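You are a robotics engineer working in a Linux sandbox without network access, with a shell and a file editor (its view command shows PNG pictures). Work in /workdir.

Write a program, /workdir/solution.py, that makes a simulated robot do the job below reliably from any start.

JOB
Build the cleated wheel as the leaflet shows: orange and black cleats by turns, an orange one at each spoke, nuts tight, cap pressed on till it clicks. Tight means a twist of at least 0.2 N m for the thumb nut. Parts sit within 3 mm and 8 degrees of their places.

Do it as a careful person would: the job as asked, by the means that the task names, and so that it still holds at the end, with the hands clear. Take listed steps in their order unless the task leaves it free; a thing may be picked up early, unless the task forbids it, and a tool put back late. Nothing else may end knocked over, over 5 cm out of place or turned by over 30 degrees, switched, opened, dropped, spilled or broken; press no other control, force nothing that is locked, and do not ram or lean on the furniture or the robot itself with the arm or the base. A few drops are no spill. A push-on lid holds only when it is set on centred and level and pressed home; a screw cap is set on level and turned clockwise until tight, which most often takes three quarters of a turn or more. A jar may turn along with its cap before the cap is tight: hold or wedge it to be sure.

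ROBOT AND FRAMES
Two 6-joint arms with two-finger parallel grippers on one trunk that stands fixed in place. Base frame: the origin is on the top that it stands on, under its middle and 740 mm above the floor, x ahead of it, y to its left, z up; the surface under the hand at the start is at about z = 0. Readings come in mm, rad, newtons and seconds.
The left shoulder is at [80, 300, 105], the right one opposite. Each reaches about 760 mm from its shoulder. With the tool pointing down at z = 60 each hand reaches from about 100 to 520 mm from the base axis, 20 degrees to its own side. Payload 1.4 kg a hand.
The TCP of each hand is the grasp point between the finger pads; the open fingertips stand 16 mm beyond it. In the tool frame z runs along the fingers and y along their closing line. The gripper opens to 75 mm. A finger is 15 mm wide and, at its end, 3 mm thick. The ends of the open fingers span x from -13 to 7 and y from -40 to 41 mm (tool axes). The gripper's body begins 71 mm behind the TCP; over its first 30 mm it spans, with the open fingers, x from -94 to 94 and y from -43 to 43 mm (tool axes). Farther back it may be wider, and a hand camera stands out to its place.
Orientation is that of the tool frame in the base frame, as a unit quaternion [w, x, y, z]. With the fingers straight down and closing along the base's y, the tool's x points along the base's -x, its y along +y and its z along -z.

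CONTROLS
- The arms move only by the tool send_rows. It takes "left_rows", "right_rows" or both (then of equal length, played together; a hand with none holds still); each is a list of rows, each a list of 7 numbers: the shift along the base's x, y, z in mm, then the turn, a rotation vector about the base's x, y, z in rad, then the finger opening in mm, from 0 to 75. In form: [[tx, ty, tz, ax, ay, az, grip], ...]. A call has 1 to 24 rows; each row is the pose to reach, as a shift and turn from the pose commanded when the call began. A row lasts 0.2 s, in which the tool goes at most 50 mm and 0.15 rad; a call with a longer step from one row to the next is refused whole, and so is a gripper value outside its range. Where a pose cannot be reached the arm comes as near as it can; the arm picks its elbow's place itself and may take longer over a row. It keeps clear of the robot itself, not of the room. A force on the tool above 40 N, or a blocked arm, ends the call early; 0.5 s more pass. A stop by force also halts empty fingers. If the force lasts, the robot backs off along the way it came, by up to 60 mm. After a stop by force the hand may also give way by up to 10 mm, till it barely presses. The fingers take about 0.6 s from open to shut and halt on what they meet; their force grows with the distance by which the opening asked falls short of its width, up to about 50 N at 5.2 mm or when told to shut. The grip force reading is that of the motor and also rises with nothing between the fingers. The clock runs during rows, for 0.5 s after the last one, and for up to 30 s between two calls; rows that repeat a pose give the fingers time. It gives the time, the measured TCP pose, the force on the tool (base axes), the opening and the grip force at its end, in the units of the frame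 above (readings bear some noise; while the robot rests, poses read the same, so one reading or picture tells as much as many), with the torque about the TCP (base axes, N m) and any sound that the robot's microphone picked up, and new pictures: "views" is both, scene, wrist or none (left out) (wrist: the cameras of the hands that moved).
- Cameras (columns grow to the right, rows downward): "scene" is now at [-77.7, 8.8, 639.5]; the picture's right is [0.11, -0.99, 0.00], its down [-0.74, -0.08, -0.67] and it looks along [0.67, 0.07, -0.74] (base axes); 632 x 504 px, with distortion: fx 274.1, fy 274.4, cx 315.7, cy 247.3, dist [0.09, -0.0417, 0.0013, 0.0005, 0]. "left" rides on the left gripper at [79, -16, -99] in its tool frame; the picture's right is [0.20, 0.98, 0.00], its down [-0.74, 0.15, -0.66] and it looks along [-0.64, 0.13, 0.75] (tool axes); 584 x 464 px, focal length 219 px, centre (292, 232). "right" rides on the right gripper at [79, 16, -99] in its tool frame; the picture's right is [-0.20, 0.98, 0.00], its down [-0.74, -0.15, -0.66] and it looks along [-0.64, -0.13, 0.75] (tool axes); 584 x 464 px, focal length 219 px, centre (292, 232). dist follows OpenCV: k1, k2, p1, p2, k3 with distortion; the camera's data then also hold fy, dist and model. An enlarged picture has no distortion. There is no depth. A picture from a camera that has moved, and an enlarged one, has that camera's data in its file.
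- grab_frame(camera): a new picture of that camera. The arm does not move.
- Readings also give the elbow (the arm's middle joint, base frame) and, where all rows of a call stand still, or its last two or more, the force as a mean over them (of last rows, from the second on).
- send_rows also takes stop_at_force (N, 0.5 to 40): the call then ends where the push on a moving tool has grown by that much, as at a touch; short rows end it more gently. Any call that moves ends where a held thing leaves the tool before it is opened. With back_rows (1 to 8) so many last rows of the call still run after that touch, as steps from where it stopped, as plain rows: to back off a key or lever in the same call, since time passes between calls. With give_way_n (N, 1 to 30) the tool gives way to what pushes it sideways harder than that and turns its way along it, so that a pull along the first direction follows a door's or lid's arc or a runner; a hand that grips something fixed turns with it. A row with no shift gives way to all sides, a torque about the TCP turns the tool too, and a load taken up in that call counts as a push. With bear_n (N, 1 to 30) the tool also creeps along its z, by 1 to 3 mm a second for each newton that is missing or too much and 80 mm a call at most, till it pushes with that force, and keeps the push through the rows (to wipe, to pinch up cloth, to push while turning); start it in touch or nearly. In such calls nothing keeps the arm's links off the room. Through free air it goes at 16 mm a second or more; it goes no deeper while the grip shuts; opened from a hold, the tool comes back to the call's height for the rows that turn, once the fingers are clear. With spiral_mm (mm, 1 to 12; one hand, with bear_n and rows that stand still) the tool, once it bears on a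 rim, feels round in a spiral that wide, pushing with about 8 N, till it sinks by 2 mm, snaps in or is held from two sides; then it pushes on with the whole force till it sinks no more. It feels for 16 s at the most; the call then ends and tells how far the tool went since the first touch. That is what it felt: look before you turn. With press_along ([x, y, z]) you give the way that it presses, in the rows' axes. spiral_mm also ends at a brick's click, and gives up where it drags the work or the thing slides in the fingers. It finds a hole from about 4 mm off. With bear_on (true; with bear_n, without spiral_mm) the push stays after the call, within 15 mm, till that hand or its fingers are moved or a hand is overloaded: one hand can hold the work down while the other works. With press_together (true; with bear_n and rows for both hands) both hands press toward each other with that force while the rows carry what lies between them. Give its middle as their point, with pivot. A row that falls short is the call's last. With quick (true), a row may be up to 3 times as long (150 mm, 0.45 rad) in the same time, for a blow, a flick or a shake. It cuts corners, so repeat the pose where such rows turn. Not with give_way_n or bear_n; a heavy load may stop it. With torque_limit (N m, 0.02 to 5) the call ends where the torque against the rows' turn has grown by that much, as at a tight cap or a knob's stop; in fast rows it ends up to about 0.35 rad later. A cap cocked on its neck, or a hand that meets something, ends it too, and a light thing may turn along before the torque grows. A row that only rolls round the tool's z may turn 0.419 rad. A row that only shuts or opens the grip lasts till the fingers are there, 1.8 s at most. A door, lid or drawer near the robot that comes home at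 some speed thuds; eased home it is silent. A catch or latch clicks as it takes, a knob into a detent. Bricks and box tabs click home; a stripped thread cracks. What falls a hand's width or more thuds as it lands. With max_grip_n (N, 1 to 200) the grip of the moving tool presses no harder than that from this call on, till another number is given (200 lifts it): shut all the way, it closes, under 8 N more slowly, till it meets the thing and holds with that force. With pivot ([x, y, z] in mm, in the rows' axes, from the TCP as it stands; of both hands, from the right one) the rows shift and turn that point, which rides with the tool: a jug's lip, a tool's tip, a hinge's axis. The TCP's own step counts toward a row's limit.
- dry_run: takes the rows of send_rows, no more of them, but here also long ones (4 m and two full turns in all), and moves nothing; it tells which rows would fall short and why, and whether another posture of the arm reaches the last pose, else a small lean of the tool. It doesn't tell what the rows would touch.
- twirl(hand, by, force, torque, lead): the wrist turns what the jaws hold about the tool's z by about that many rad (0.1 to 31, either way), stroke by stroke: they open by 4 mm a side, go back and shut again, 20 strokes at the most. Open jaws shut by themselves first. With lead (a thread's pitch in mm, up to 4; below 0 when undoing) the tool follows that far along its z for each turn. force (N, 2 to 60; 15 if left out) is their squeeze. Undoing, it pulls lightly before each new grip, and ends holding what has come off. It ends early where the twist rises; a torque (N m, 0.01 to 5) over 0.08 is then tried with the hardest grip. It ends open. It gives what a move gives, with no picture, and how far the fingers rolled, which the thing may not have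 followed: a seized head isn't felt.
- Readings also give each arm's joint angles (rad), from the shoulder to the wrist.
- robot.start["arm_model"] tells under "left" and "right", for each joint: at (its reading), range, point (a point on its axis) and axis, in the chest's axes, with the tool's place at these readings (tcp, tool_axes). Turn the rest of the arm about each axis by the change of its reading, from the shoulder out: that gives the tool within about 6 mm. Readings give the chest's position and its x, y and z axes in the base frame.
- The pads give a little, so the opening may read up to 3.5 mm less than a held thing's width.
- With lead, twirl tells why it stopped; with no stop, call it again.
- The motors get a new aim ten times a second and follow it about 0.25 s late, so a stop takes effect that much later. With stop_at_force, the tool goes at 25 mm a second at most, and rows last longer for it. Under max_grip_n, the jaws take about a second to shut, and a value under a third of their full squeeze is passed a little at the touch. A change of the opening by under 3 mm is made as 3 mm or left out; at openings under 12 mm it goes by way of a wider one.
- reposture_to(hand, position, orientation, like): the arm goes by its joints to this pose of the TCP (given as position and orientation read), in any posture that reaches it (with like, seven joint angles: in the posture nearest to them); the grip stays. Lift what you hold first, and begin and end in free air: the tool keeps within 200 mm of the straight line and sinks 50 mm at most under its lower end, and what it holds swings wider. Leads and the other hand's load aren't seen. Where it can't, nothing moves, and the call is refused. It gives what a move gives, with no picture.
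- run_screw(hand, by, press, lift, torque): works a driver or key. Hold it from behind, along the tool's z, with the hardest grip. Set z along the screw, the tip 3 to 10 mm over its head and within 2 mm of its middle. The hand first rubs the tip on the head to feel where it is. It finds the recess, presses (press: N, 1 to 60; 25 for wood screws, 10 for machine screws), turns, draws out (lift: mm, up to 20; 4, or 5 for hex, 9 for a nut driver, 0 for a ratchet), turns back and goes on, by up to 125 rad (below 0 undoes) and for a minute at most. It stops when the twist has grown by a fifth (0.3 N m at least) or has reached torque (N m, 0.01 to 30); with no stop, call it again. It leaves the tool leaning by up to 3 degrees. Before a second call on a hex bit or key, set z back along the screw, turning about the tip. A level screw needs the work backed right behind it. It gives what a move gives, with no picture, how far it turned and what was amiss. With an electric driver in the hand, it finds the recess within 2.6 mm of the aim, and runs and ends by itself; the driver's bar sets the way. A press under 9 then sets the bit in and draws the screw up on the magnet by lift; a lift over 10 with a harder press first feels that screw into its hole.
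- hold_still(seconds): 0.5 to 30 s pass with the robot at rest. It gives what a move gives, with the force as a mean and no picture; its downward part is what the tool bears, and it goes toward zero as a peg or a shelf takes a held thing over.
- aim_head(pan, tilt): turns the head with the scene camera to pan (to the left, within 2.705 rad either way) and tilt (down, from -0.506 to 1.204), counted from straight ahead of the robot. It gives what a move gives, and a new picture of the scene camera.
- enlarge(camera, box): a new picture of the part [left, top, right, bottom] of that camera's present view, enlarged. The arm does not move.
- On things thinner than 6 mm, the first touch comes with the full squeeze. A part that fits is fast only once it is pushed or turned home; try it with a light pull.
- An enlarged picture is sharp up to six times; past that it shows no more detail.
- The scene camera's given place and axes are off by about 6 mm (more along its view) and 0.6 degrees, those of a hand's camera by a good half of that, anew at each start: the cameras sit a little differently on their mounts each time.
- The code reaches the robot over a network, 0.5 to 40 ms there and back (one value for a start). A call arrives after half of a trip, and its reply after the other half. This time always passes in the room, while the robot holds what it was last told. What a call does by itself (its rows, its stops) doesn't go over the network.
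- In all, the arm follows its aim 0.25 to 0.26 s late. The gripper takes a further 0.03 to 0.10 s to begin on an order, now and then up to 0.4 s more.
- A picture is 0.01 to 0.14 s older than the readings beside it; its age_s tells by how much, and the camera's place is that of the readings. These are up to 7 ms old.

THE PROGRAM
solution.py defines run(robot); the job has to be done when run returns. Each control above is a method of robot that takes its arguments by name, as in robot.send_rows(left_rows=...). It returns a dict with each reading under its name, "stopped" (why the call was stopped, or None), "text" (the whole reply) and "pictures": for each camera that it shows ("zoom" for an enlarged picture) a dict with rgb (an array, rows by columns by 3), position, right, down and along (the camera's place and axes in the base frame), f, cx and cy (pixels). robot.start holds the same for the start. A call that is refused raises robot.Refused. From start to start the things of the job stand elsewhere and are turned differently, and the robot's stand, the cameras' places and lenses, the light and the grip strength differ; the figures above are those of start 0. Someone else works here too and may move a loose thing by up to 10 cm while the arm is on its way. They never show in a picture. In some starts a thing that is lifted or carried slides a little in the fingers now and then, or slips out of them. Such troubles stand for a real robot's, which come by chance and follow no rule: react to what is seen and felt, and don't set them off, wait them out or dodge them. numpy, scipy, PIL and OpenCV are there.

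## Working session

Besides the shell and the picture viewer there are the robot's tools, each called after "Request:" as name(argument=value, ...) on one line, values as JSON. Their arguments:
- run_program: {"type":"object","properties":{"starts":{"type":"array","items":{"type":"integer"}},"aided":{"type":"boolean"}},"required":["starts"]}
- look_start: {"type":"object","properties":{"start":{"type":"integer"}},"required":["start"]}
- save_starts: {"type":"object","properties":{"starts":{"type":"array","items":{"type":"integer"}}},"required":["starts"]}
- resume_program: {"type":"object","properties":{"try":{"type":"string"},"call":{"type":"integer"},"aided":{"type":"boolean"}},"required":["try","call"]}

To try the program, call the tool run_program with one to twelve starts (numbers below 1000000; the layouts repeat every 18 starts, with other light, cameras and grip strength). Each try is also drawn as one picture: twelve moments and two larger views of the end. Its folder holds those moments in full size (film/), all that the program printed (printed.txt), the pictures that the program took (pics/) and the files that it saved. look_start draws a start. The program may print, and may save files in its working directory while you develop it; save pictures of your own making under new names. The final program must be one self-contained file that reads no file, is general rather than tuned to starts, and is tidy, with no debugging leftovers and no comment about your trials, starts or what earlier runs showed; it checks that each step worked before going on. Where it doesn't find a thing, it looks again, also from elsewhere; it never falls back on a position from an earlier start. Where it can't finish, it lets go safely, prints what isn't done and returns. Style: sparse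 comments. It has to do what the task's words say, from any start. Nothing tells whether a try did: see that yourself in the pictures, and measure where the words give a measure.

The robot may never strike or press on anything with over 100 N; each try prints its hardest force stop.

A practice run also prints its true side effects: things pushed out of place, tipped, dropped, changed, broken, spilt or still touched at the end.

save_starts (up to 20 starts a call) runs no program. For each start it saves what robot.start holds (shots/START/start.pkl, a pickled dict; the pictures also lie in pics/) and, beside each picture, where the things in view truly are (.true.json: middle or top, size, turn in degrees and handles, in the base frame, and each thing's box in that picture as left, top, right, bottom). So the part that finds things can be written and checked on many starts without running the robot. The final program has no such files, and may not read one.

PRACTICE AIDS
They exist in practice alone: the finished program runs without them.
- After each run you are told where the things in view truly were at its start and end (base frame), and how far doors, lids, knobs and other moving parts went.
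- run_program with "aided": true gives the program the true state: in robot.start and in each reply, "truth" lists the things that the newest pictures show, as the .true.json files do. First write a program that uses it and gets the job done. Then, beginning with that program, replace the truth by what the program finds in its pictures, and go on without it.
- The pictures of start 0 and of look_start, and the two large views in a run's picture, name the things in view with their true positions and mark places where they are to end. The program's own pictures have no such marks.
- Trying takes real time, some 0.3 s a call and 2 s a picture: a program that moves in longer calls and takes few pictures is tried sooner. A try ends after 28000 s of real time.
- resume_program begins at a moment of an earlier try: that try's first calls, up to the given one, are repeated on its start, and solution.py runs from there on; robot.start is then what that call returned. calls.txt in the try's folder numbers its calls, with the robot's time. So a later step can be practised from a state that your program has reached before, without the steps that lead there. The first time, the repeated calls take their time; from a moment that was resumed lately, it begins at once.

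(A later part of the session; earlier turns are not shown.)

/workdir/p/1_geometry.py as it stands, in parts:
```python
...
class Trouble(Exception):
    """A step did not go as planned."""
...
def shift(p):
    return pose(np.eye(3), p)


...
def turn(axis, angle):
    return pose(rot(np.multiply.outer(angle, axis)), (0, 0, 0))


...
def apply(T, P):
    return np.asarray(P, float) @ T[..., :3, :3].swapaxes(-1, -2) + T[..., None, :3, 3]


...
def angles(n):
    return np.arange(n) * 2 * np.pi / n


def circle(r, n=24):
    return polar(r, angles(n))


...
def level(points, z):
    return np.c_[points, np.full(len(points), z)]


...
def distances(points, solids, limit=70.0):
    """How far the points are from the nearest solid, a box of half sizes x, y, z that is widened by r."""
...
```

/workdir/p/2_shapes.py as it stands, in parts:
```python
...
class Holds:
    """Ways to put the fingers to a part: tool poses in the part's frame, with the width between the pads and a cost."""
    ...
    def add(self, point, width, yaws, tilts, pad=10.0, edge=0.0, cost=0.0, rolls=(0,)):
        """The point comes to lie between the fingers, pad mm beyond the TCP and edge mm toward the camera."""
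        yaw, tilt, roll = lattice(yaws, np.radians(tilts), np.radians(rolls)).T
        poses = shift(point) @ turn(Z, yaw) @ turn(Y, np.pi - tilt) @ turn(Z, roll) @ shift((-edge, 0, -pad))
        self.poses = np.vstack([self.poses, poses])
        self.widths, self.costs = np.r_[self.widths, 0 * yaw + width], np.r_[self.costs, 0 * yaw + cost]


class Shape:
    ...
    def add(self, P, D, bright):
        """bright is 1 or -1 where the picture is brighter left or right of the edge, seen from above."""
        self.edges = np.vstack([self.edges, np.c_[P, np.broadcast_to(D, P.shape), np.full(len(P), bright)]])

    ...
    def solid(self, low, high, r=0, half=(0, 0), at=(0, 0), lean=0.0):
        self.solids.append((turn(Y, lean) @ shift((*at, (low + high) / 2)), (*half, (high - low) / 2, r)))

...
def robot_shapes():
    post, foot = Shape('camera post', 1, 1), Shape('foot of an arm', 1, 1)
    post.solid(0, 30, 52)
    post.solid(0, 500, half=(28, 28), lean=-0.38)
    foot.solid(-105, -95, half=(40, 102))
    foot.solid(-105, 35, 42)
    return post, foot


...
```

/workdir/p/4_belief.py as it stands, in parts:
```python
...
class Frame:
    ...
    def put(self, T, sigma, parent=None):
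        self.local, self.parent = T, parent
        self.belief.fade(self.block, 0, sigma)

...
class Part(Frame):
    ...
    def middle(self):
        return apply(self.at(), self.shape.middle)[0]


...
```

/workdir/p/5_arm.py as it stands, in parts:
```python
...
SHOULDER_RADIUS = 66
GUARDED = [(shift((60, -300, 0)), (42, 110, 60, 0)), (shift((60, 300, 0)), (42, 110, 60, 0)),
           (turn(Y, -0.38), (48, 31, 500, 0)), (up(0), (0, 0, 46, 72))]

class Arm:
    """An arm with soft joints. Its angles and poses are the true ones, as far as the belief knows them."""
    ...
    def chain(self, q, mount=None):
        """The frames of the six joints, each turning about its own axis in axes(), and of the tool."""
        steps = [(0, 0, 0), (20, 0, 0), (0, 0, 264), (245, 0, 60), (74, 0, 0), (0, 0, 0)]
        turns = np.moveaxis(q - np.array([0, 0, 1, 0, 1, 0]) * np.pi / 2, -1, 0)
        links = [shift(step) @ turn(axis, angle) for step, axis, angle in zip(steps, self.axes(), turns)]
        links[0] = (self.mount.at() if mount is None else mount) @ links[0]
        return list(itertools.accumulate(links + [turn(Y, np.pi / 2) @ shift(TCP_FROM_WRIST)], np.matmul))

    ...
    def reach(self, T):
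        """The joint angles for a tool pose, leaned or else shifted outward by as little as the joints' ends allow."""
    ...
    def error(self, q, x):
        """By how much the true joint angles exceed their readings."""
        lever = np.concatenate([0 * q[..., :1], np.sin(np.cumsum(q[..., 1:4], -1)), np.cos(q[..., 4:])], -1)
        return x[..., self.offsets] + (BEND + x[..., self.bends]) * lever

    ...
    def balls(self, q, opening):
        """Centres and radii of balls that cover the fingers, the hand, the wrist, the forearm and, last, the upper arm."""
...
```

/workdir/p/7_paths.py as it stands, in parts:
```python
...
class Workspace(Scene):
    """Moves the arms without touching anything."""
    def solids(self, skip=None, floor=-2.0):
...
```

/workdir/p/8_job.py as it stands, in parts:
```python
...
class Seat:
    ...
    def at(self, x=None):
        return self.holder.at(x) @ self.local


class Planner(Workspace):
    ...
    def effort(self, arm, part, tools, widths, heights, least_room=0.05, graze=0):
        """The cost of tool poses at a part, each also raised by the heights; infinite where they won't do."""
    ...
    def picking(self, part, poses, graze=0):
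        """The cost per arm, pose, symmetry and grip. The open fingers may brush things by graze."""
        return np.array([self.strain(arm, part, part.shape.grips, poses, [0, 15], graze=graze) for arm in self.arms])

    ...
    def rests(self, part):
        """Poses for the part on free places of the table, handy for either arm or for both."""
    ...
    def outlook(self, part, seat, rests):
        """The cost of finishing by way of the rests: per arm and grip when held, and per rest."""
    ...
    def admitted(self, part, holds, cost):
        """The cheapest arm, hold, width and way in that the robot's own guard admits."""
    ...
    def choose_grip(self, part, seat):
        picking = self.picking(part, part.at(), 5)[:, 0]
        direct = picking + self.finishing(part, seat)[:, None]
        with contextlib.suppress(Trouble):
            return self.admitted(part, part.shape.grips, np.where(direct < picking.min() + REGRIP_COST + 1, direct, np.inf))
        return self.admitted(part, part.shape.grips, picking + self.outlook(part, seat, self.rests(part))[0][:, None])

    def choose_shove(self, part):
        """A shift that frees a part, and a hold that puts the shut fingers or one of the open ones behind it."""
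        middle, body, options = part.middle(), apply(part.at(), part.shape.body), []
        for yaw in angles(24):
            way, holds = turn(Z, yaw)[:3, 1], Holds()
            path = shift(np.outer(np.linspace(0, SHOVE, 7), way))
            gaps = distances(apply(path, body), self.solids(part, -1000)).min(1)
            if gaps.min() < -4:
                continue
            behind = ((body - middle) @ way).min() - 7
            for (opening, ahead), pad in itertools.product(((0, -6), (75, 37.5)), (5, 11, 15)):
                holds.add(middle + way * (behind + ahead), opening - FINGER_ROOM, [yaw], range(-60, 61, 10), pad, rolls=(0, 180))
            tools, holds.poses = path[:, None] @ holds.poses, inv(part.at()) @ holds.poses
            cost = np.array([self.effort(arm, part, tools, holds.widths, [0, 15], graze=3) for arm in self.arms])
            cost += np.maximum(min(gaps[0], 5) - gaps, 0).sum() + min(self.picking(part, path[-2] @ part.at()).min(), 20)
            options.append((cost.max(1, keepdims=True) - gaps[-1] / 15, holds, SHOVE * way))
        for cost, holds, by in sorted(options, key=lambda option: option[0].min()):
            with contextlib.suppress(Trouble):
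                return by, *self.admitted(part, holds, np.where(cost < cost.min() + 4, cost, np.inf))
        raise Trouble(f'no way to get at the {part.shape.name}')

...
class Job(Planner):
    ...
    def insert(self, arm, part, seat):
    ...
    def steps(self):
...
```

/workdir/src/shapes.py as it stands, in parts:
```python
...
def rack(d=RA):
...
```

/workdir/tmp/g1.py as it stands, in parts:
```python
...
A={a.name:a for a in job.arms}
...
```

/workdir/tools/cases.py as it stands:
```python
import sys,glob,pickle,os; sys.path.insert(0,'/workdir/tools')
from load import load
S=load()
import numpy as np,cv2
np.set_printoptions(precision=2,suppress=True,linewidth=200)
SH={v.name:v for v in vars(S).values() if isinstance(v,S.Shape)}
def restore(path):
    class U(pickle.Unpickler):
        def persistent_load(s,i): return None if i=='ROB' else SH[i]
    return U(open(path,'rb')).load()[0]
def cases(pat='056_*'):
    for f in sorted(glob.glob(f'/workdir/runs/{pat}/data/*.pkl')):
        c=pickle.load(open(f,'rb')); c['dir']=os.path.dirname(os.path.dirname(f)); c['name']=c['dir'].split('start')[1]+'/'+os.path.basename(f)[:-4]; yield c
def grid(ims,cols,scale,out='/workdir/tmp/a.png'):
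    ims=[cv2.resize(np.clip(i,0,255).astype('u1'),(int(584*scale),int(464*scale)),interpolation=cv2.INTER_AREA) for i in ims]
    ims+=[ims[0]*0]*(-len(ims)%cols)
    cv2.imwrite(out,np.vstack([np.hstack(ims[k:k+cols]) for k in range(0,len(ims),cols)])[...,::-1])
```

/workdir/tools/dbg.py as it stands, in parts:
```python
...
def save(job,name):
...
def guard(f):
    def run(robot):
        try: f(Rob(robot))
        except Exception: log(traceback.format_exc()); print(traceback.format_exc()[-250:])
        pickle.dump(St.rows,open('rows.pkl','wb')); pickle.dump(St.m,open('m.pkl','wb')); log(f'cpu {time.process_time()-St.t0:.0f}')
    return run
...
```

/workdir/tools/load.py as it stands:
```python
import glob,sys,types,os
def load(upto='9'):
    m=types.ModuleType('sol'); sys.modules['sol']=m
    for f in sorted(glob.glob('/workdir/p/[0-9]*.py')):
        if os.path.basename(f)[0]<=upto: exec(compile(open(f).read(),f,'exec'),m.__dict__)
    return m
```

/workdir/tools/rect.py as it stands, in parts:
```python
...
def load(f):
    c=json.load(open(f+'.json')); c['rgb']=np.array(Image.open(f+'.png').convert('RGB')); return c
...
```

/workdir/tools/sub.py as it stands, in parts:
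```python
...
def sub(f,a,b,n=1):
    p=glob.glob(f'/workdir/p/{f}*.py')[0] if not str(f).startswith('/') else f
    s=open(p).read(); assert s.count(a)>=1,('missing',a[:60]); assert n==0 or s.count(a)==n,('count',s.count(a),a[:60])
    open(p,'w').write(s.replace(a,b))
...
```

```bash
cd /workdir && cat > tmp/g2.py <<'E'
import sys; sys.path.insert(0,'/workdir/tmp')
from g1 import *
from scipy.optimize import least_squares
from numpy.linalg import inv,norm
Q=[];kind=[];names=[]
for d in D:
    if 'other arm' in d['why'] or d['first']<=0: continue
    if d['first']<20: Q.append(d['q'][d['first']-1:d['first']+1].mean(0)); kind.append(0)
    else: Q.append(d['q'][-1]); kind.append(1)
    names.append(d['arm'])
Q=np.array(Q);kind=np.array(kind);names=np.array(names)
F=np.array([A[n].chain(q) for n,q in zip(names,Q)])
def box(P,h,r=0):
    a=abs(P)-h
    o=lambda u,v:np.hypot(np.maximum(u,0),np.maximum(v,0))+np.minimum(np.maximum(u,v),0)
    return o(o(a[...,0],a[...,1])-r,a[...,2])
def seg(a,b,n=6): return np.linspace(a,b,n)
p0=np.array([42,110,60,0, 0,0,0,40,45,40, 0,35,40, 0,48,31, 72,46,
  5,39,14,2, -6,39,14,2, 5,50,-60,8, -55,50,-60,8,  -83,33,-62,10, -80,33,-95,10, -5,33,-80,10,  84,0,-106,30, 20,0,-125,14, 84,0,-106,30],float)
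def gaps(p,F=F,names=names):
    h=p[18:].reshape(-1,4)
    side=np.vstack([seg(h[0],h[2],8),seg(h[1],h[3],8),seg(h[4],h[5],2),seg(h[5],h[6],3)])
    B=np.vstack([side,side*(1,-1,1,1),h[4:6]*(1,0,1,1),seg(h[7],h[8],3),h[9:10]])
    B=np.where((names=='right')[:,None,None],B,B*(1,-1,1,1))
    def to(T): M=inv(T)@F[:,-1]; return np.einsum('nij,nkj->nki',M[:,:3,:3],B[...,:3])+M[:,None,:3,3]
    g=[box(to(S.shift((60+p[3],-300,0))),p[0:3]),box(to(F[:,0])-p[4:7],p[7:10]),box(to(F[:,1])-(p[10],0,140),(p[11],p[12],140)),
       box(to(S.turn(S.Y,-0.38))-(p[13],0,0),(p[14],p[15],500)),box(to(np.eye(4)),(0,0,p[17]),p[16])]
    return np.array(g)-B[...,3]
def res(p,soft):
    g=gaps(p); m=g.min((0,2)); m=m-soft*np.log(np.exp(-(g-m[:,None])/soft).sum((0,2)))
    return np.r_[np.where(kind==0,m,np.minimum(m,0)),(p-p0)*0.05]
if __name__=='__main__':
    p=p0+np.random.default_rng(0).normal(0,1,len(p0))
    for soft in (4,2,.5):
        p=least_squares(res,p,args=(soft,),loss='soft_l1',f_scale=2,max_nfev=40).x
        r=res(p,soft)[:len(Q)][kind==0]; print(np.percentile(r,[1,5,25,50,75,95,99]))
    print(p[:4],p[4:10],p[10:13],p[13:16],p[16:18]); print(p[18:].reshape(-1,4)); np.save('/workdir/tmp/guard.npy',p)
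    g=gaps(p); print(collections.Counter(g.min(2).argmin(0)[kind==0])); print(sorted(collections.Counter(g.min(0).argmin(1)[kind==0].tolist()).items()))
E
time python3 tmp/g2.py
```

```text
[-7.85 -4.59 -1.63  0.09  2.06  5.21  8.82]
[-8.86 -4.98 -1.72  0.12  1.86  5.41  8.75]
[-9.12 -5.13 -1.72  0.08  2.    5.7   8.95]
[ 51.35 128.22  80.15   7.57] [23.89  1.4  -6.76 63.89 26.37 65.23] [14.27 49.27 41.39] [16.89 64.89 32.32] [76.09 71.14]
[[  10.47   34.94   12.95  -23.21]
 [  -2.17   39.38   13.61  -19.93]
 [   1.28   62.44  -63.86  -18.62]
 [ -59.11   66.65  -45.58  -24.63]
 [ -82.03   50.28  -64.61   -8.25]
 [ -59.15   14.47 -104.51   11.17]
 [ -12.48   43.59  -81.39   -4.18]
 [  55.92   18.15 -115.14    0.27]
 [  33.84    9.12 -143.88    0.75]
 [  86.88   20.1  -116.15  -11.26]]
Counter({np.int64(0): 260, np.int64(1): 188, np.int64(2): 116, np.int64(3): 41, np.int64(4): 27})
[(0, 31), (1, 8), (2, 5), (3, 5), (4, 9), (5, 7), (6, 5), (7, 22), (8, 35), (9, 7), (10, 9), (11, 11), (12, 11), (13, 2), (14, 4), (15, 9), (16, 35), (17, 6), (19, 11), (20, 28), (21, 28), (22, 9), (23, 11), (24, 2), (25, 5), (26, 7), (27, 7), (28, 12), (29, 19), (30, 3), (31, 11), (32, 10), (33, 4), (34, 10), (35, 11), (36, 6), (37, 19), (38, 7), (40, 7), (41, 34), (42, 5), (43, 3), (44, 52), (45, 18), (46, 13), (47, 59)]
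real	2m45.002s
user	2m47.914s
sys	0m7.542s
```

```bash
cd /workdir && grep CHECKPOINT runs/073_start228/log.txt | sed -n 12,15p; cat > tools/standin.py <<'E'
"""offline stand-in for the robot's guard"""
from cases import *
from numpy.linalg import inv,norm
p=np.load('/workdir/tmp/guard.npy')
def box(P,h,r=0):
    a=abs(P)-h
    o=lambda u,v:np.hypot(np.maximum(u,0),np.maximum(v,0))+np.minimum(np.maximum(u,v),0)
    return o(o(a[...,0],a[...,1])-r,a[...,2])
h=p[18:].reshape(-1,4); seg=np.linspace
side=np.vstack([seg(h[0],h[2],8),seg(h[1],h[3],8),seg(h[4],h[5],2),seg(h[5],h[6],3)])
B0=np.vstack([side,side*(1,-1,1,1),h[4:6]*(1,0,1,1),seg(h[7],h[8],3),h[9:10]])
def gap(arm,q):
    q=q-arm.error(q,arm.belief.x)+arm.sag
    F=arm.chain(q,S.shift(arm.base)); B=B0*(1,arm.sign,1,1); to=lambda T:S.apply(inv(T)@F[-1],B[:,:3])
    g=[box(to(S.shift((60+p[3],y,0))),p[0:3]) for y in (-300,300)]+[box(to(F[0])-p[4:7],p[7:10]),box(to(F[1])-(p[10],0,140),(p[11],p[12],140)),
       box(to(S.turn(S.Y,-0.38))-(p[13],0,0),(p[14],p[15],500)),box(to(np.eye(4)),(0,0,p[17]),p[16])]
    return (np.array(g)-B[:,3]).min()
class C: n=0
def may(s,T): C.n+=1; return gap(s,s.reach(T))>0
S.Arm.may_take=may
S.Workspace.make_room=lambda *a,**k:None
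E
cat > tmp/foot.py <<'E'
import sys; sys.path.insert(0,'/workdir/tools')
from standin import *
import time
cks=sorted(glob.glob('/workdir/runs/073_start228/ck/*.pkl'),key=lambda f:int(os.path.basename(f)[:-4]))
job=restore(cks[13])
print(sum(bool(p.seat) for p in job.cleats),job.rack.at()[:3,3].round(1), [a.mount.at()[:3,3] for a in job.arms])
part=[p for p in job.cleats if not p.seat][0]
seat=job.steps()[2][1][0]
for yaw in np.radians([15,25,35,195,205,215]):
    part.put(S.shift((124,-247,0))@S.turn(S.Z,yaw)@part.shape.rests[1],np.zeros(6))
    pk=job.picking(part,part.at(),5)
    print('yaw',np.degrees(yaw).round(),'gap0',S.distances(S.apply(part.at(),part.shape.body),job.solids(part,-1000)).min().round(1),'pick',pk.min((1,2,3)),end=' ')
    try: r=job.choose_grip(part,seat); print('grip',r[0].name,r[2],end=' ')
    except S.Trouble as e: print('no grip',end=' ')
    try: r=job.choose_shove(part); print('shove',r[0],r[1].name,r[3],C.n)
    except S.Trouble as e: print('no shove',C.n)
E
python3 tmp/foot.py; grep -n "def known" -A12 p/6_scene.py; grep -n SHOULDER_RADIUS p/*.py
```

```text
[513] CHECKPOINT  513 cpu 44
[549] CHECKPOINT  549 cpu 46
[601] CHECKPOINT  601 cpu 50
[636] CHECKPOINT  636 cpu 53
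11 [ 232.1 -273.    -0.1] [array([ 51.15, 299.06, 106.32]), array([  72.4 , -301.08,  101.09])]
yaw 15.0 gap0 -3.4 pick [  inf 54.06] no grip no shove 1
yaw 25.0 gap0 -3.4 pick [  inf 50.17] no grip no shove 3
yaw 35.0 gap0 -3.4 pick [  inf 27.86] no grip no shove 6
yaw 195.0 gap0 -1.2 pick [29.97 44.27] no grip no shove 23
yaw 205.0 gap0 -1.4 pick [30.99 35.09] no grip no shove 56
yaw 215.0 gap0 -3.6 pick [30.53 27.86] no grip no shove 95
152:    def known(self, skip=None):
153-        return self.body() + [(part.shape, part.at()) for part in self.parts
154-                              if part.found and part is not skip and part.parent not in self.arms]
155-
156-    def open_view(self, view, eye, blank, on_table=True):
157-        """The pixels that show neither the robot nor the found parts of the shapes to blank."""
158-        to_camera, camera = inv(eye.at()), inv(self.table) @ eye.at()
159-        rays = view.rays() @ camera[:3, :3].T
160-        hits = camera[:2, 3] + rays[..., :2] * (camera[2, 3] - 20) / np.maximum(-rays[..., 2:], 1e-3)
161-        near = (norm(hits - camera[:2, 3], axis=2) < 350) | (eye is self.head)
162-        mask = (near & (abs(hits) < self.table_half - 25).all(2) | (not on_table)).astype('u1')
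163-        parts = sorted((part for part in self.parts if part.found), key=lambda part: part.middle()[2])
164-        for shape, T in [(part.shape, part.at()) for part in parts] + self.body():
p/5_arm.py:19:SHOULDER_RADIUS = 66
p/6_scene.py:173:            for P, r in zip(apply(to_camera, np.vstack([centres, arm.base])), [*radii, SHOULDER_RADIUS]):
```

```bash
cd /workdir && sed -n 145,151p p/6_scene.py; cat > tmp/ov.py <<'E'
import sys; sys.path.insert(0,'/workdir/tools')
from cases import *
import json
cks=sorted(glob.glob('/workdir/runs/073_start228/ck/*.pkl'),key=lambda f:int(os.path.basename(f)[:-4]))
job=restore(cks[13])
im=cv2.imread('/workdir/runs/072_start228/pics/809_zoom.png'); j=json.load(open('/workdir/runs/072_start228/pics/809_zoom.json'))
im=cv2.resize(cv2.convertScaleAbs(im,alpha=1.7),None,fx=2,fy=2)
def px(P):
    P=S.apply(np.linalg.inv(job.head.at()),P); return ((P[:,:2]/P[:,2:]*j['f']+(j['cx'],j['cy']))*2).astype(int)
M=job.arms[1].mount.at()
for z in (-105,-95): cv2.polylines(im,[px(S.apply(M,S.level(S.box(40,102),z)))],True,(0,255,0))
for z in (-95,35): cv2.polylines(im,[px(S.apply(M,S.level(S.circle(42),z)))],True,(0,255,255))
cv2.polylines(im,[px(S.apply(job.rack.at(),S.level(S.box(100,75),4)))],True,(255,0,0))
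cv2.circle(im,tuple(px(np.array([[124,-247,7.]]))[0]),3,(0,0,255),-1)
cv2.imwrite('/workdir/tmp/a.png',im); print(M)
E
python3 tmp/ov.py
```

```text
    def look(self, eye, part, loose=None):
        return self.measure(self.frame(eye, part, 8 if loose is None else 8 + 2 * abs(loose).max()), eye, part, loose)

    def body(self):
        return [(POST, np.eye(4))] + [(FOOT, arm.mount.at()) for arm in self.arms]

[[   1.      0.01   -0.02   72.4 ]
 [  -0.01    1.      0.   -301.08]
 [   0.02   -0.      1.    101.09]
 [   0.      0.      0.      1.  ]]
```

View /workdir/tmp/a.png

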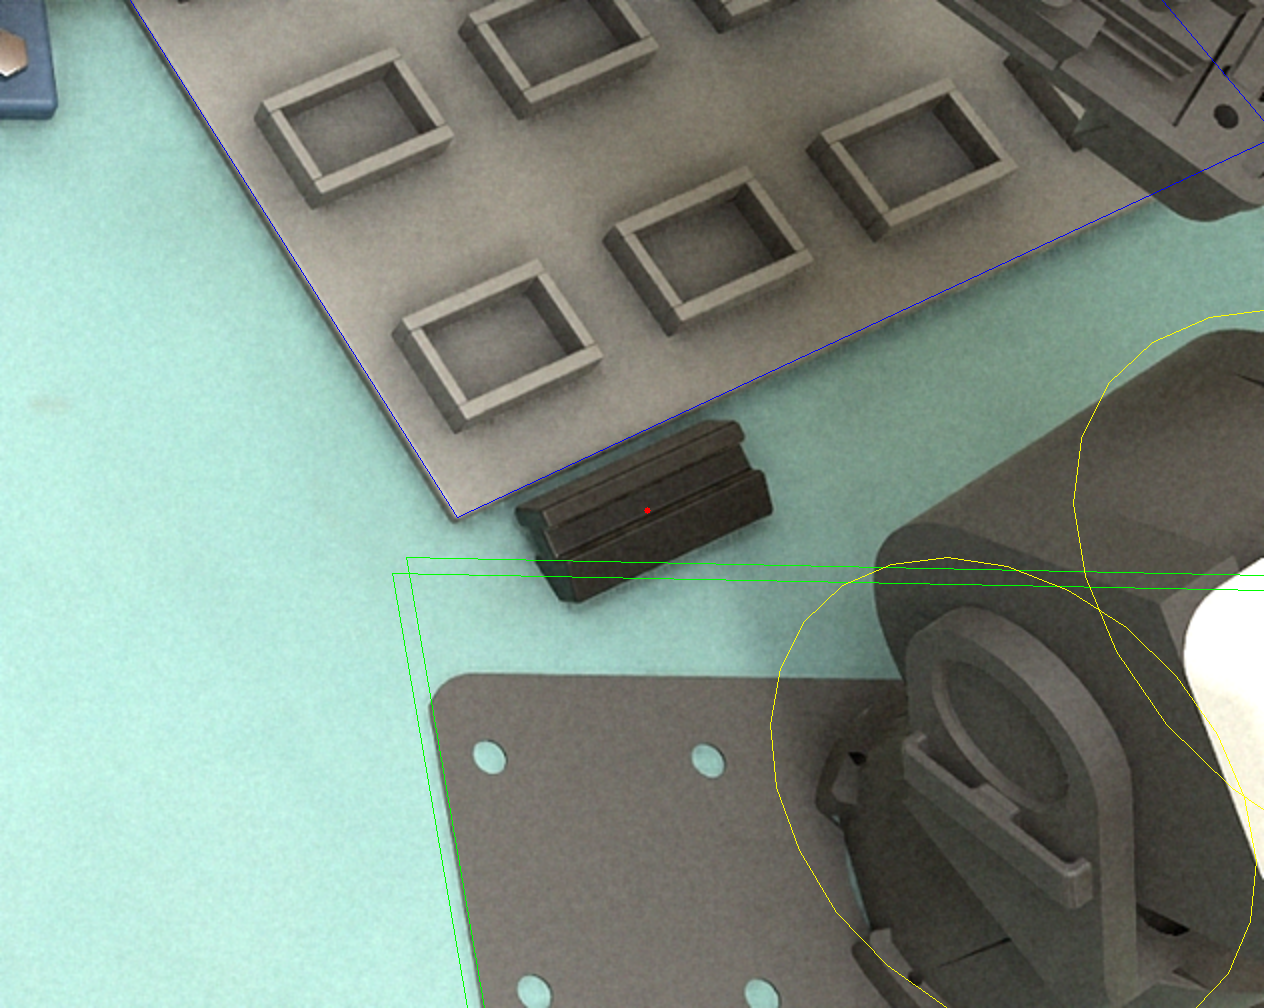

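```bash
cd /workdir && cat > tmp/ov2.py <<'E'
import sys; sys.path.insert(0,'/workdir/tools')
from cases import *
import json
tiles=[]
for d in sorted(glob.glob('/workdir/runs/071_*'))[:10:1]:
    cks=sorted(glob.glob(d+'/ck/*.pkl'),key=lambda f:int(os.path.basename(f)[:-4]))
    job=restore(cks[-1])
    f=sorted(glob.glob(d+'/pics/*scene.png'))[1]; j=json.load(open(f[:-3]+'json')); im=cv2.imread(f)
    K=np.array([[j.get('fx',j['f']),0,j['cx']],[0,j['fy'],j['cy']],[0,0,1]])
    print(d[-3:],int(d[-3:])%18,[ (a.mount.at()[:3,3]-a.base).round(1) for a in job.arms],[round(a.mount.at()[1,0],3) for a in job.arms])
    for a in job.arms:
        x,y=np.meshgrid(np.arange(140,-10,-1.),np.arange(150,-150,-1.)+a.base[1],indexing='ij')
        P=S.apply(np.linalg.inv(job.head.at()),np.c_[x.ravel(),y.ravel(),0*x.ravel()+2])
        uv=cv2.projectPoints(P,np.zeros(3),np.zeros(3),K,np.array(j['dist'],float))[0].reshape(*x.shape,2).astype('f4')
        t=cv2.convertScaleAbs(cv2.remap(im,uv,None,cv2.INTER_CUBIC),alpha=1.5)
        for M,c in ((a.mount.at(),(0,255,0)),(S.shift(a.base),(0,0,255))):
            B=S.apply(M,S.level(S.box(40,102),-103)); cv2.polylines(t,[np.c_[150+a.base[1]-B[:,1],140-B[:,0]].round().astype(int)],True,c)
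        tiles.append(t)
cv2.imwrite('/workdir/tmp/a.png',np.vstack([np.hstack(tiles[k:k+4]) for k in range(0,20,4)]))
E
python3 tmp/ov2.py
```

```text
120 12 [array([-9.2, -1.4,  0.9]), array([12.9, -1.3, -5. ])] [np.float64(0.005), np.float64(-0.007)]
131 5 [array([-3.6, -3.1,  0.9]), array([ 1.8, -0.3,  0.1])] [np.float64(-0.016), np.float64(-0.001)]
132 6 [array([20.6,  0.3, -3.4]), array([16. ,  3.7, -4.4])] [np.float64(0.004), np.float64(0.007)]
133 7 [array([-1.8, -1.6, -1.3]), array([ 7.7, -0.2, -2.8])] [np.float64(-0.004), np.float64(-0.0)]
134 8 [array([12.7,  1.8, -3.5]), array([ 8.1,  7.2, -3.6])] [np.float64(0.005), np.float64(0.002)]
136 10 [array([22.3, -0.5, -4.5]), array([-4.4, -0.2, -2.1])] [np.float64(-0.017), np.float64(-0.003)]
137 11 [array([-17.7,  -1. ,   0.5]), array([ 3.7, -2.1, -0.4])] [np.float64(-0.004), np.float64(0.012)]
138 12 [array([-9.5, -1.1,  0.3]), array([12. , -0.9, -4.6])] [np.float64(0.004), np.float64(-0.008)]
139 13 [array([-14.8,   3.5,   0. ]), array([-0.6, -0.5, -2.3])] [np.float64(0.003), np.float64(0.002)]
140 14 [array([-4.6,  4.2,  0.2]), array([-0.1,  1. , -2.2])] [np.float64(0.01), np.float64(-0.007)]
```

View /workdir/tmp/a.png

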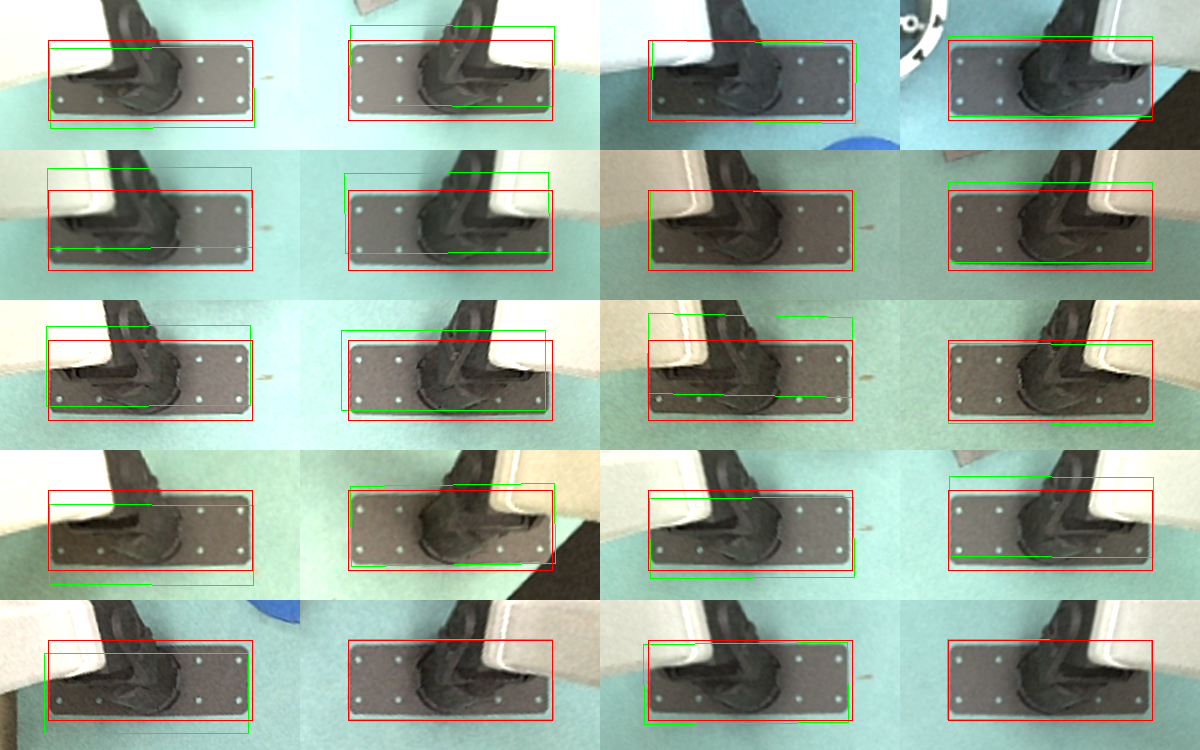

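```bash
cd /workdir && cat tools/sub.py; cp -r p p_072; cat > tmp/g3.py <<'E'
import sys; sys.path.insert(0,'/workdir/tmp')
from g2 import *
C=np.array([A[n].balls(q,75)[0] for n,q in zip(names,Q)]); R=A['left'].balls(Q[0],75)[1]
n=len(R)-12
up=norm(C[:,:n,None]-C[:,None,-4:],axis=3).min(2); c=C[:,:n]
def gp(p):
    g=[box(c-(60,-300,0),p[0:3]),box(c-(60,-300,p[3]),(0,0,p[4]),p[5]),up-p[6],box(S.apply(inv(S.turn(S.Y,-.38)),c.reshape(-1,3)).reshape(c.shape),(p[7],p[8],500)),box(c,(0,0,p[9]),p[10])]
    return np.array(g)-R[:n]
def rs(p):
    m=gp(p).min((0,2)); return np.where(kind==0,m,np.minimum(m,0))
for p in ([42,110,60,100,45,66,35,48,31,46,72],[42,110,60,70,70,55,25,48,31,46,72]):
    p=least_squares(rs,np.array(p,float),loss='soft_l1',f_scale=2).x
    print(p,np.percentile(rs(p)[kind==0],[1,5,25,50,75,95,99]))
g=gp(p)
for k in range(5):
    s=(g.min(2).argmin(0)==k)&(kind==0); print(k,s.sum(),np.percentile(rs(p)[s],[5,25,50,75,95]))
E
python3 tmp/g3.py
```

```text
import glob
def sub(f,a,b,n=1):
    p=glob.glob(f'/workdir/p/{f}*.py')[0] if not str(f).startswith('/') else f
    s=open(p).read(); assert s.count(a)>=1,('missing',a[:60]); assert n==0 or s.count(a)==n,('count',s.count(a),a[:60])
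    open(p,'w').write(s.replace(a,b))
def between(f,a,b,new):
    p=glob.glob(f'/workdir/p/{f}*.py')[0] if not str(f).startswith('/') else f
    s=open(p).read(); i=s.index(a); j=s.index(b,i+1) if b else len(s)
    open(p,'w').write(s[:i]+new+s[j:])
[ 37.41 108.91  56.76  89.95  20.59  67.05 -45.4   56.37   7.63  58.82  52.43] [-28.15 -13.44  -3.15   0.24   4.19  18.16  30.1 ]
[ 33.68 108.75  56.46 108.08  -6.89  87.65  18.96  58.77   5.96  51.58  54.85] [-18.76 -10.79  -2.96   0.48   3.8   10.52  20.99]
0 208 [-6.15 -2.64  0.27  2.57  8.45]
1 299 [-14.65  -3.2    0.74   3.96   9.81]
2 58 [-8.91 -4.84 -0.26  7.64 17.99]
3 33 [-13.78  -4.33   1.44   7.39  20.87]
4 34 [-6.   -2.16  0.64  3.59  9.77]
```

```bash
cd /workdir && python3 - <<'E'
import sys; sys.path.insert(0,'tools')
from sub import *
sub('6_',"[(FOOT, arm.mount.at()) for arm in self.arms]","[(FOOT, shift(arm.base)) for arm in self.arms]")
sub(2,"foot.solid(-105, -95, half=(40, 102))","foot.solid(-105, -101, half=(38, 102))")
sub(5,"""GUARDED = [(shift((60, -300, 0)), (42, 110, 60, 0)), (shift((60, 300, 0)), (42, 110, 60, 0)),
           (turn(Y, -0.38), (48, 31, 500, 0)), (up(0), (0, 0, 46, 72))]""",
"""GUARDED = [(shift((60, y, z)), size) for y in (-300, 300) for z, size in ((0, (38, 110, 60, 0)), (105, (0, 0, 15, 75)))]
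GUARDED += [(turn(Y, -0.38), (48, 31, 500, 0)), (up(0), (0, 0, 46, 72))]""")
sub(8,"if gaps.min() < -4:","if gaps.min() < min(gaps[0], 0) - 4:")
E
cat tools/load.py; python3 tmp/foot.py
cat > tmp/cover.py <<'E'
import sys; sys.path.insert(0,'/workdir/tools')
from standin import *
import time
run,k,kind=sys.argv[1],int(sys.argv[2]),sys.argv[3]
cks=sorted(glob.glob(f'/workdir/runs/{run}/ck/*.pkl'),key=lambda f:int(os.path.basename(f)[:-4]))
job=restore(cks[k]); rng=np.random.default_rng(1)
step={'black':2,'nut':4,'bearing':5,'cap':6}[kind]
parts,seats=job.steps()[step]; part=[p for p in parts if not p.seat][0]; seat=seats[0]
for a in job.arms: a.mishaps=[]
out=job.outlook(part,seat,job.rests(part)); job.outlook=lambda *a:out; job.rests=lambda p:None
t=time.time()
for x in range(160,19,-15):
    row=''
    for y in range(-60,-481,-30):
        part.put(S.shift((x,y,0))@S.turn(S.Z,rng.uniform(0,6.28))@part.shape.rests[1],np.zeros(6))
        if S.distances(S.apply(part.at(),part.shape.body),job.solids(part,-1000)).min()<-1: row+='#'; continue
        try: row+=job.choose_grip(part,seat)[0].name[0]; continue
        except S.Trouble: pass
        try: row+=job.choose_shove(part)[1].name[0].upper()
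        except S.Trouble: row+='.'
    print(f'{x:4d}',' '.join(row),flush=True)
print(time.time()-t)
E
(python3 tmp/cover.py 073_start228 13 black > tmp/c1.txt & python3 tmp/cover.py 073_start233 15 nut > tmp/c2.txt; wait; paste tmp/c1.txt tmp/c2.txt)
```

```text
import glob,sys,types,os
def load(upto='9'):
    m=types.ModuleType('sol'); sys.modules['sol']=m
    for f in sorted(glob.glob('/workdir/p/[0-9]*.py')):
        if os.path.basename(f)[0]<=upto: exec(compile(open(f).read(),f,'exec'),m.__dict__)
    return m
11 [ 232.1 -273.    -0.1] [array([ 51.15, 299.06, 106.32]), array([  72.4 , -301.08,  101.09])]
yaw 15.0 gap0 3.3 pick [ inf 41.1] no grip no shove 2
yaw 25.0 gap0 5.8 pick [  inf 34.03] no grip no shove 6
yaw 35.0 gap0 3.5 pick [  inf 33.76] no grip no shove 12
yaw 195.0 gap0 2.8 pick [29.45 36.46] no grip no shove 51
yaw 205.0 gap0 5.1 pick [30.41 33.08] no grip no shove 110
yaw 215.0 gap0 1.7 pick [31.02 27.74] no grip no shove 172
 160 l l r l l # # # # r r r r r r	 160 r r l r r r r r r r r r r r r
 145 l r l l r # # # . . R r r r r	 145 r l r l r r r r r r r r r r r
 130 l r r r l # . . . . . r r r r	 130 r l r r r r l . l r r r r r r
 115 l l l r r # # . # . . R R r r	 115 r r l r r r r . . . R r r r r
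 100 l l r l r r . # # # # . r r r	 100 l r r l r l # # # # # # r r r
  85 l l l l r # # # # # # # r r r	  85 r r r r r # # # # # # # . r r
  70 l l l l l # # # # # # # r r r	  70 r l r r r # # # # # # # . r r
  55 r l r l l # # # # # # # # r r	  55 r l l r r # # # # # # # r r r
  40 # r r r l # # # # # # # r r r	  40 r r l r r # # # # # # # R r r
  25 R r l r l # # # # # # # r r r	  25 l l r r r # # # # # # # r r r
21.60547947883606	22.893686771392822
```

```bash
cd /workdir && sed -n 133,147p p/2_shapes.py; cat > tmp/cover2.py <<'E'
import sys; sys.path.insert(0,'/workdir/tools')
from standin import *
import time,itertools
run,k,kind=sys.argv[1],int(sys.argv[2]),sys.argv[3]
cks=sorted(glob.glob(f'/workdir/runs/{run}/ck/*.pkl'),key=lambda f:int(os.path.basename(f)[:-4]))
job=restore(cks[k]); rng=np.random.default_rng(1)
step={'black':2,'nut':4,'bearing':5,'cap':6}[kind]
parts,seats=job.steps()[step]; part=[p for p in parts if not p.seat][0]; seat=seats[0]
for a in job.arms: a.mishaps=[]
out=job.outlook(part,seat,job.rests(part)); job.outlook=lambda *a:out; job.rests=lambda p:None
def scoop(self,part):
    holds=S.Holds()
    for along,pad in itertools.product((0,-.45,.45),(9,13)):
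        holds.add(part.middle()+along*part.shape.reach*part.at()[:3,2]*(1,1,0),61,S.angles(24),range(-60,61,10),pad)
    tools=holds.poses@S.shift(np.outer((0,-10,10,-20,20),S.Y))[:,None]
    tools=tools.reshape(-1,4,4)
    body=S.apply(inv(tools)@part.at(),part.shape.corners)
    tools=tools[abs(body[...,1]).max(1)<34]
    holds=S.Holds(inv(part.at())@tools); holds.widths+=61
    cost=np.array([self.effort(arm,part,tools[None],holds.widths,[0,15],graze=3) for arm in self.arms])
    return self.admitted(part,holds,cost)
def rake(self,part):
    body=S.apply(part.at(),part.shape.body); middle=part.middle(); opts=[]
    for yaw in S.angles(12):
        way=S.turn(S.Z,yaw)[:3,1]; path=S.shift(np.outer(np.linspace(0,40,3),way))
        gaps=S.distances(S.apply(path,body),self.solids(part,-1000)).min(1)
        if gaps.min()<min(gaps[0],0)-4: continue
        behind=((body-middle)@way).min()-9; holds=S.Holds()
        for pad in (9,13): holds.add(middle+way*behind,0,S.angles(24),range(-60,61,15),pad)
        tools=(holds.poses@S.shift(np.outer((0,-39,39),S.Y))[:,None]).reshape(-1,4,4); w=np.repeat((-14,61,61),len(holds.poses))
        holds=S.Holds(inv(part.at())@tools); holds.widths+=w
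        cost=np.array([self.effort(arm,part,path[:,None]@tools,holds.widths,[0,15],graze=3) for arm in self.arms]).max(1,keepdims=True)
        opts.append((cost,holds))
    for cost,holds in sorted(opts,key=lambda o:o[0].min()):
        try: return self.admitted(part,holds,np.where(cost<cost.min()+6,cost,np.inf))
        except S.Trouble: pass
    raise S.Trouble()
t=time.time()
for x in range(150,95,-10):
    row=[]
    for y in range(-210,-411,-20):
        part.put(S.shift((x,y,0))@S.turn(S.Z,rng.uniform(0,6.28))@part.shape.rests[1],np.zeros(6))
        if S.distances(S.apply(part.at(),part.shape.body),job.solids(part,-1000)).min()<-1: row+=['###']; continue
        try: job.choose_grip(part,seat); row+=[' g ']; continue
        except S.Trouble: pass
        c=''
        for f,ch in ((S.Job.choose_shove,'S'),(scoop,'C'),(rake,'R')):
            try: f(job,part); c+=ch
            except S.Trouble: c+='.'
        row+=[c]
    print(f'{x:4d}',' '.join(row),flush=True)
if kind=='black':
  for yaw in np.radians([15,25,35,195,205,215]):
    part.put(S.shift((124,-247,0))@S.turn(S.Z,yaw)@part.shape.rests[1],np.zeros(6)); c=''
    for f,ch in ((S.Job.choose_shove,'S'),(scoop,'C'),(rake,'R')):
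            try: f(job,part); c+=ch
            except S.Trouble: c+='.'
    print(c,end=' ')
print(time.time()-t)
E
(python3 tmp/cover2.py 073_start228 13 black > tmp/c1.txt & python3 tmp/cover2.py 073_start233 15 nut > tmp/c2.txt; wait; paste tmp/c1.txt tmp/c2.txt)
```

```text
    def corners(self):
        return np.vstack(self.rims)

    def body(self):
        """Points spread through the part's inside."""
        P = RANDOM.uniform(self.corners.min(0), self.corners.max(0), (8000, 3))
        P = P[self.holds(P[:, None] + 0.5 * np.r_[np.eye(3), -np.eye(3)]).all(1)]
        chosen, gaps = [], norm(P - self.middle, axis=1)
        for _ in range(70):
            chosen.append(P[gaps.argmax()])
            gaps = np.minimum(gaps, norm(P - chosen[-1], axis=1))
        return np.array(chosen)

 150 ### ### ### ### ###  g  SCR  g   g   g   g 	 150  g   g   g   g   g   g   g   g   g   g   g 
 140 ### ### ### ### ..R ..R .CR ..R  g   g   g 	 140  g   g   g   g   g   g   g   g   g   g   g 
 130 ###  g  ..R ..R ..R ..R ..R ..R .CR  g  SCR	 130  g   g   g   g  ..R  g   g   g   g   g   g 
 120  g  .CR ..R ..R ..R ... ..R ..R SCR SCR  g 	 120  g  SCR  g   g  ..R ..R  g  SCR SCR SCR  g 
 110 ### ..R ..R ### ### ### ### ### ..R ###  g 	 110  g   g  S.R ..R ### ### ..R ..R .CR SCR  g 
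 100 ### ### ### ### ### ### ### ### ### ### SCR	 100 ### ### ### ### ### ### ### ### ### ###  g 
..R ..R ..R ..R ..R ..R 101.64202165603638	55.66767477989197
```

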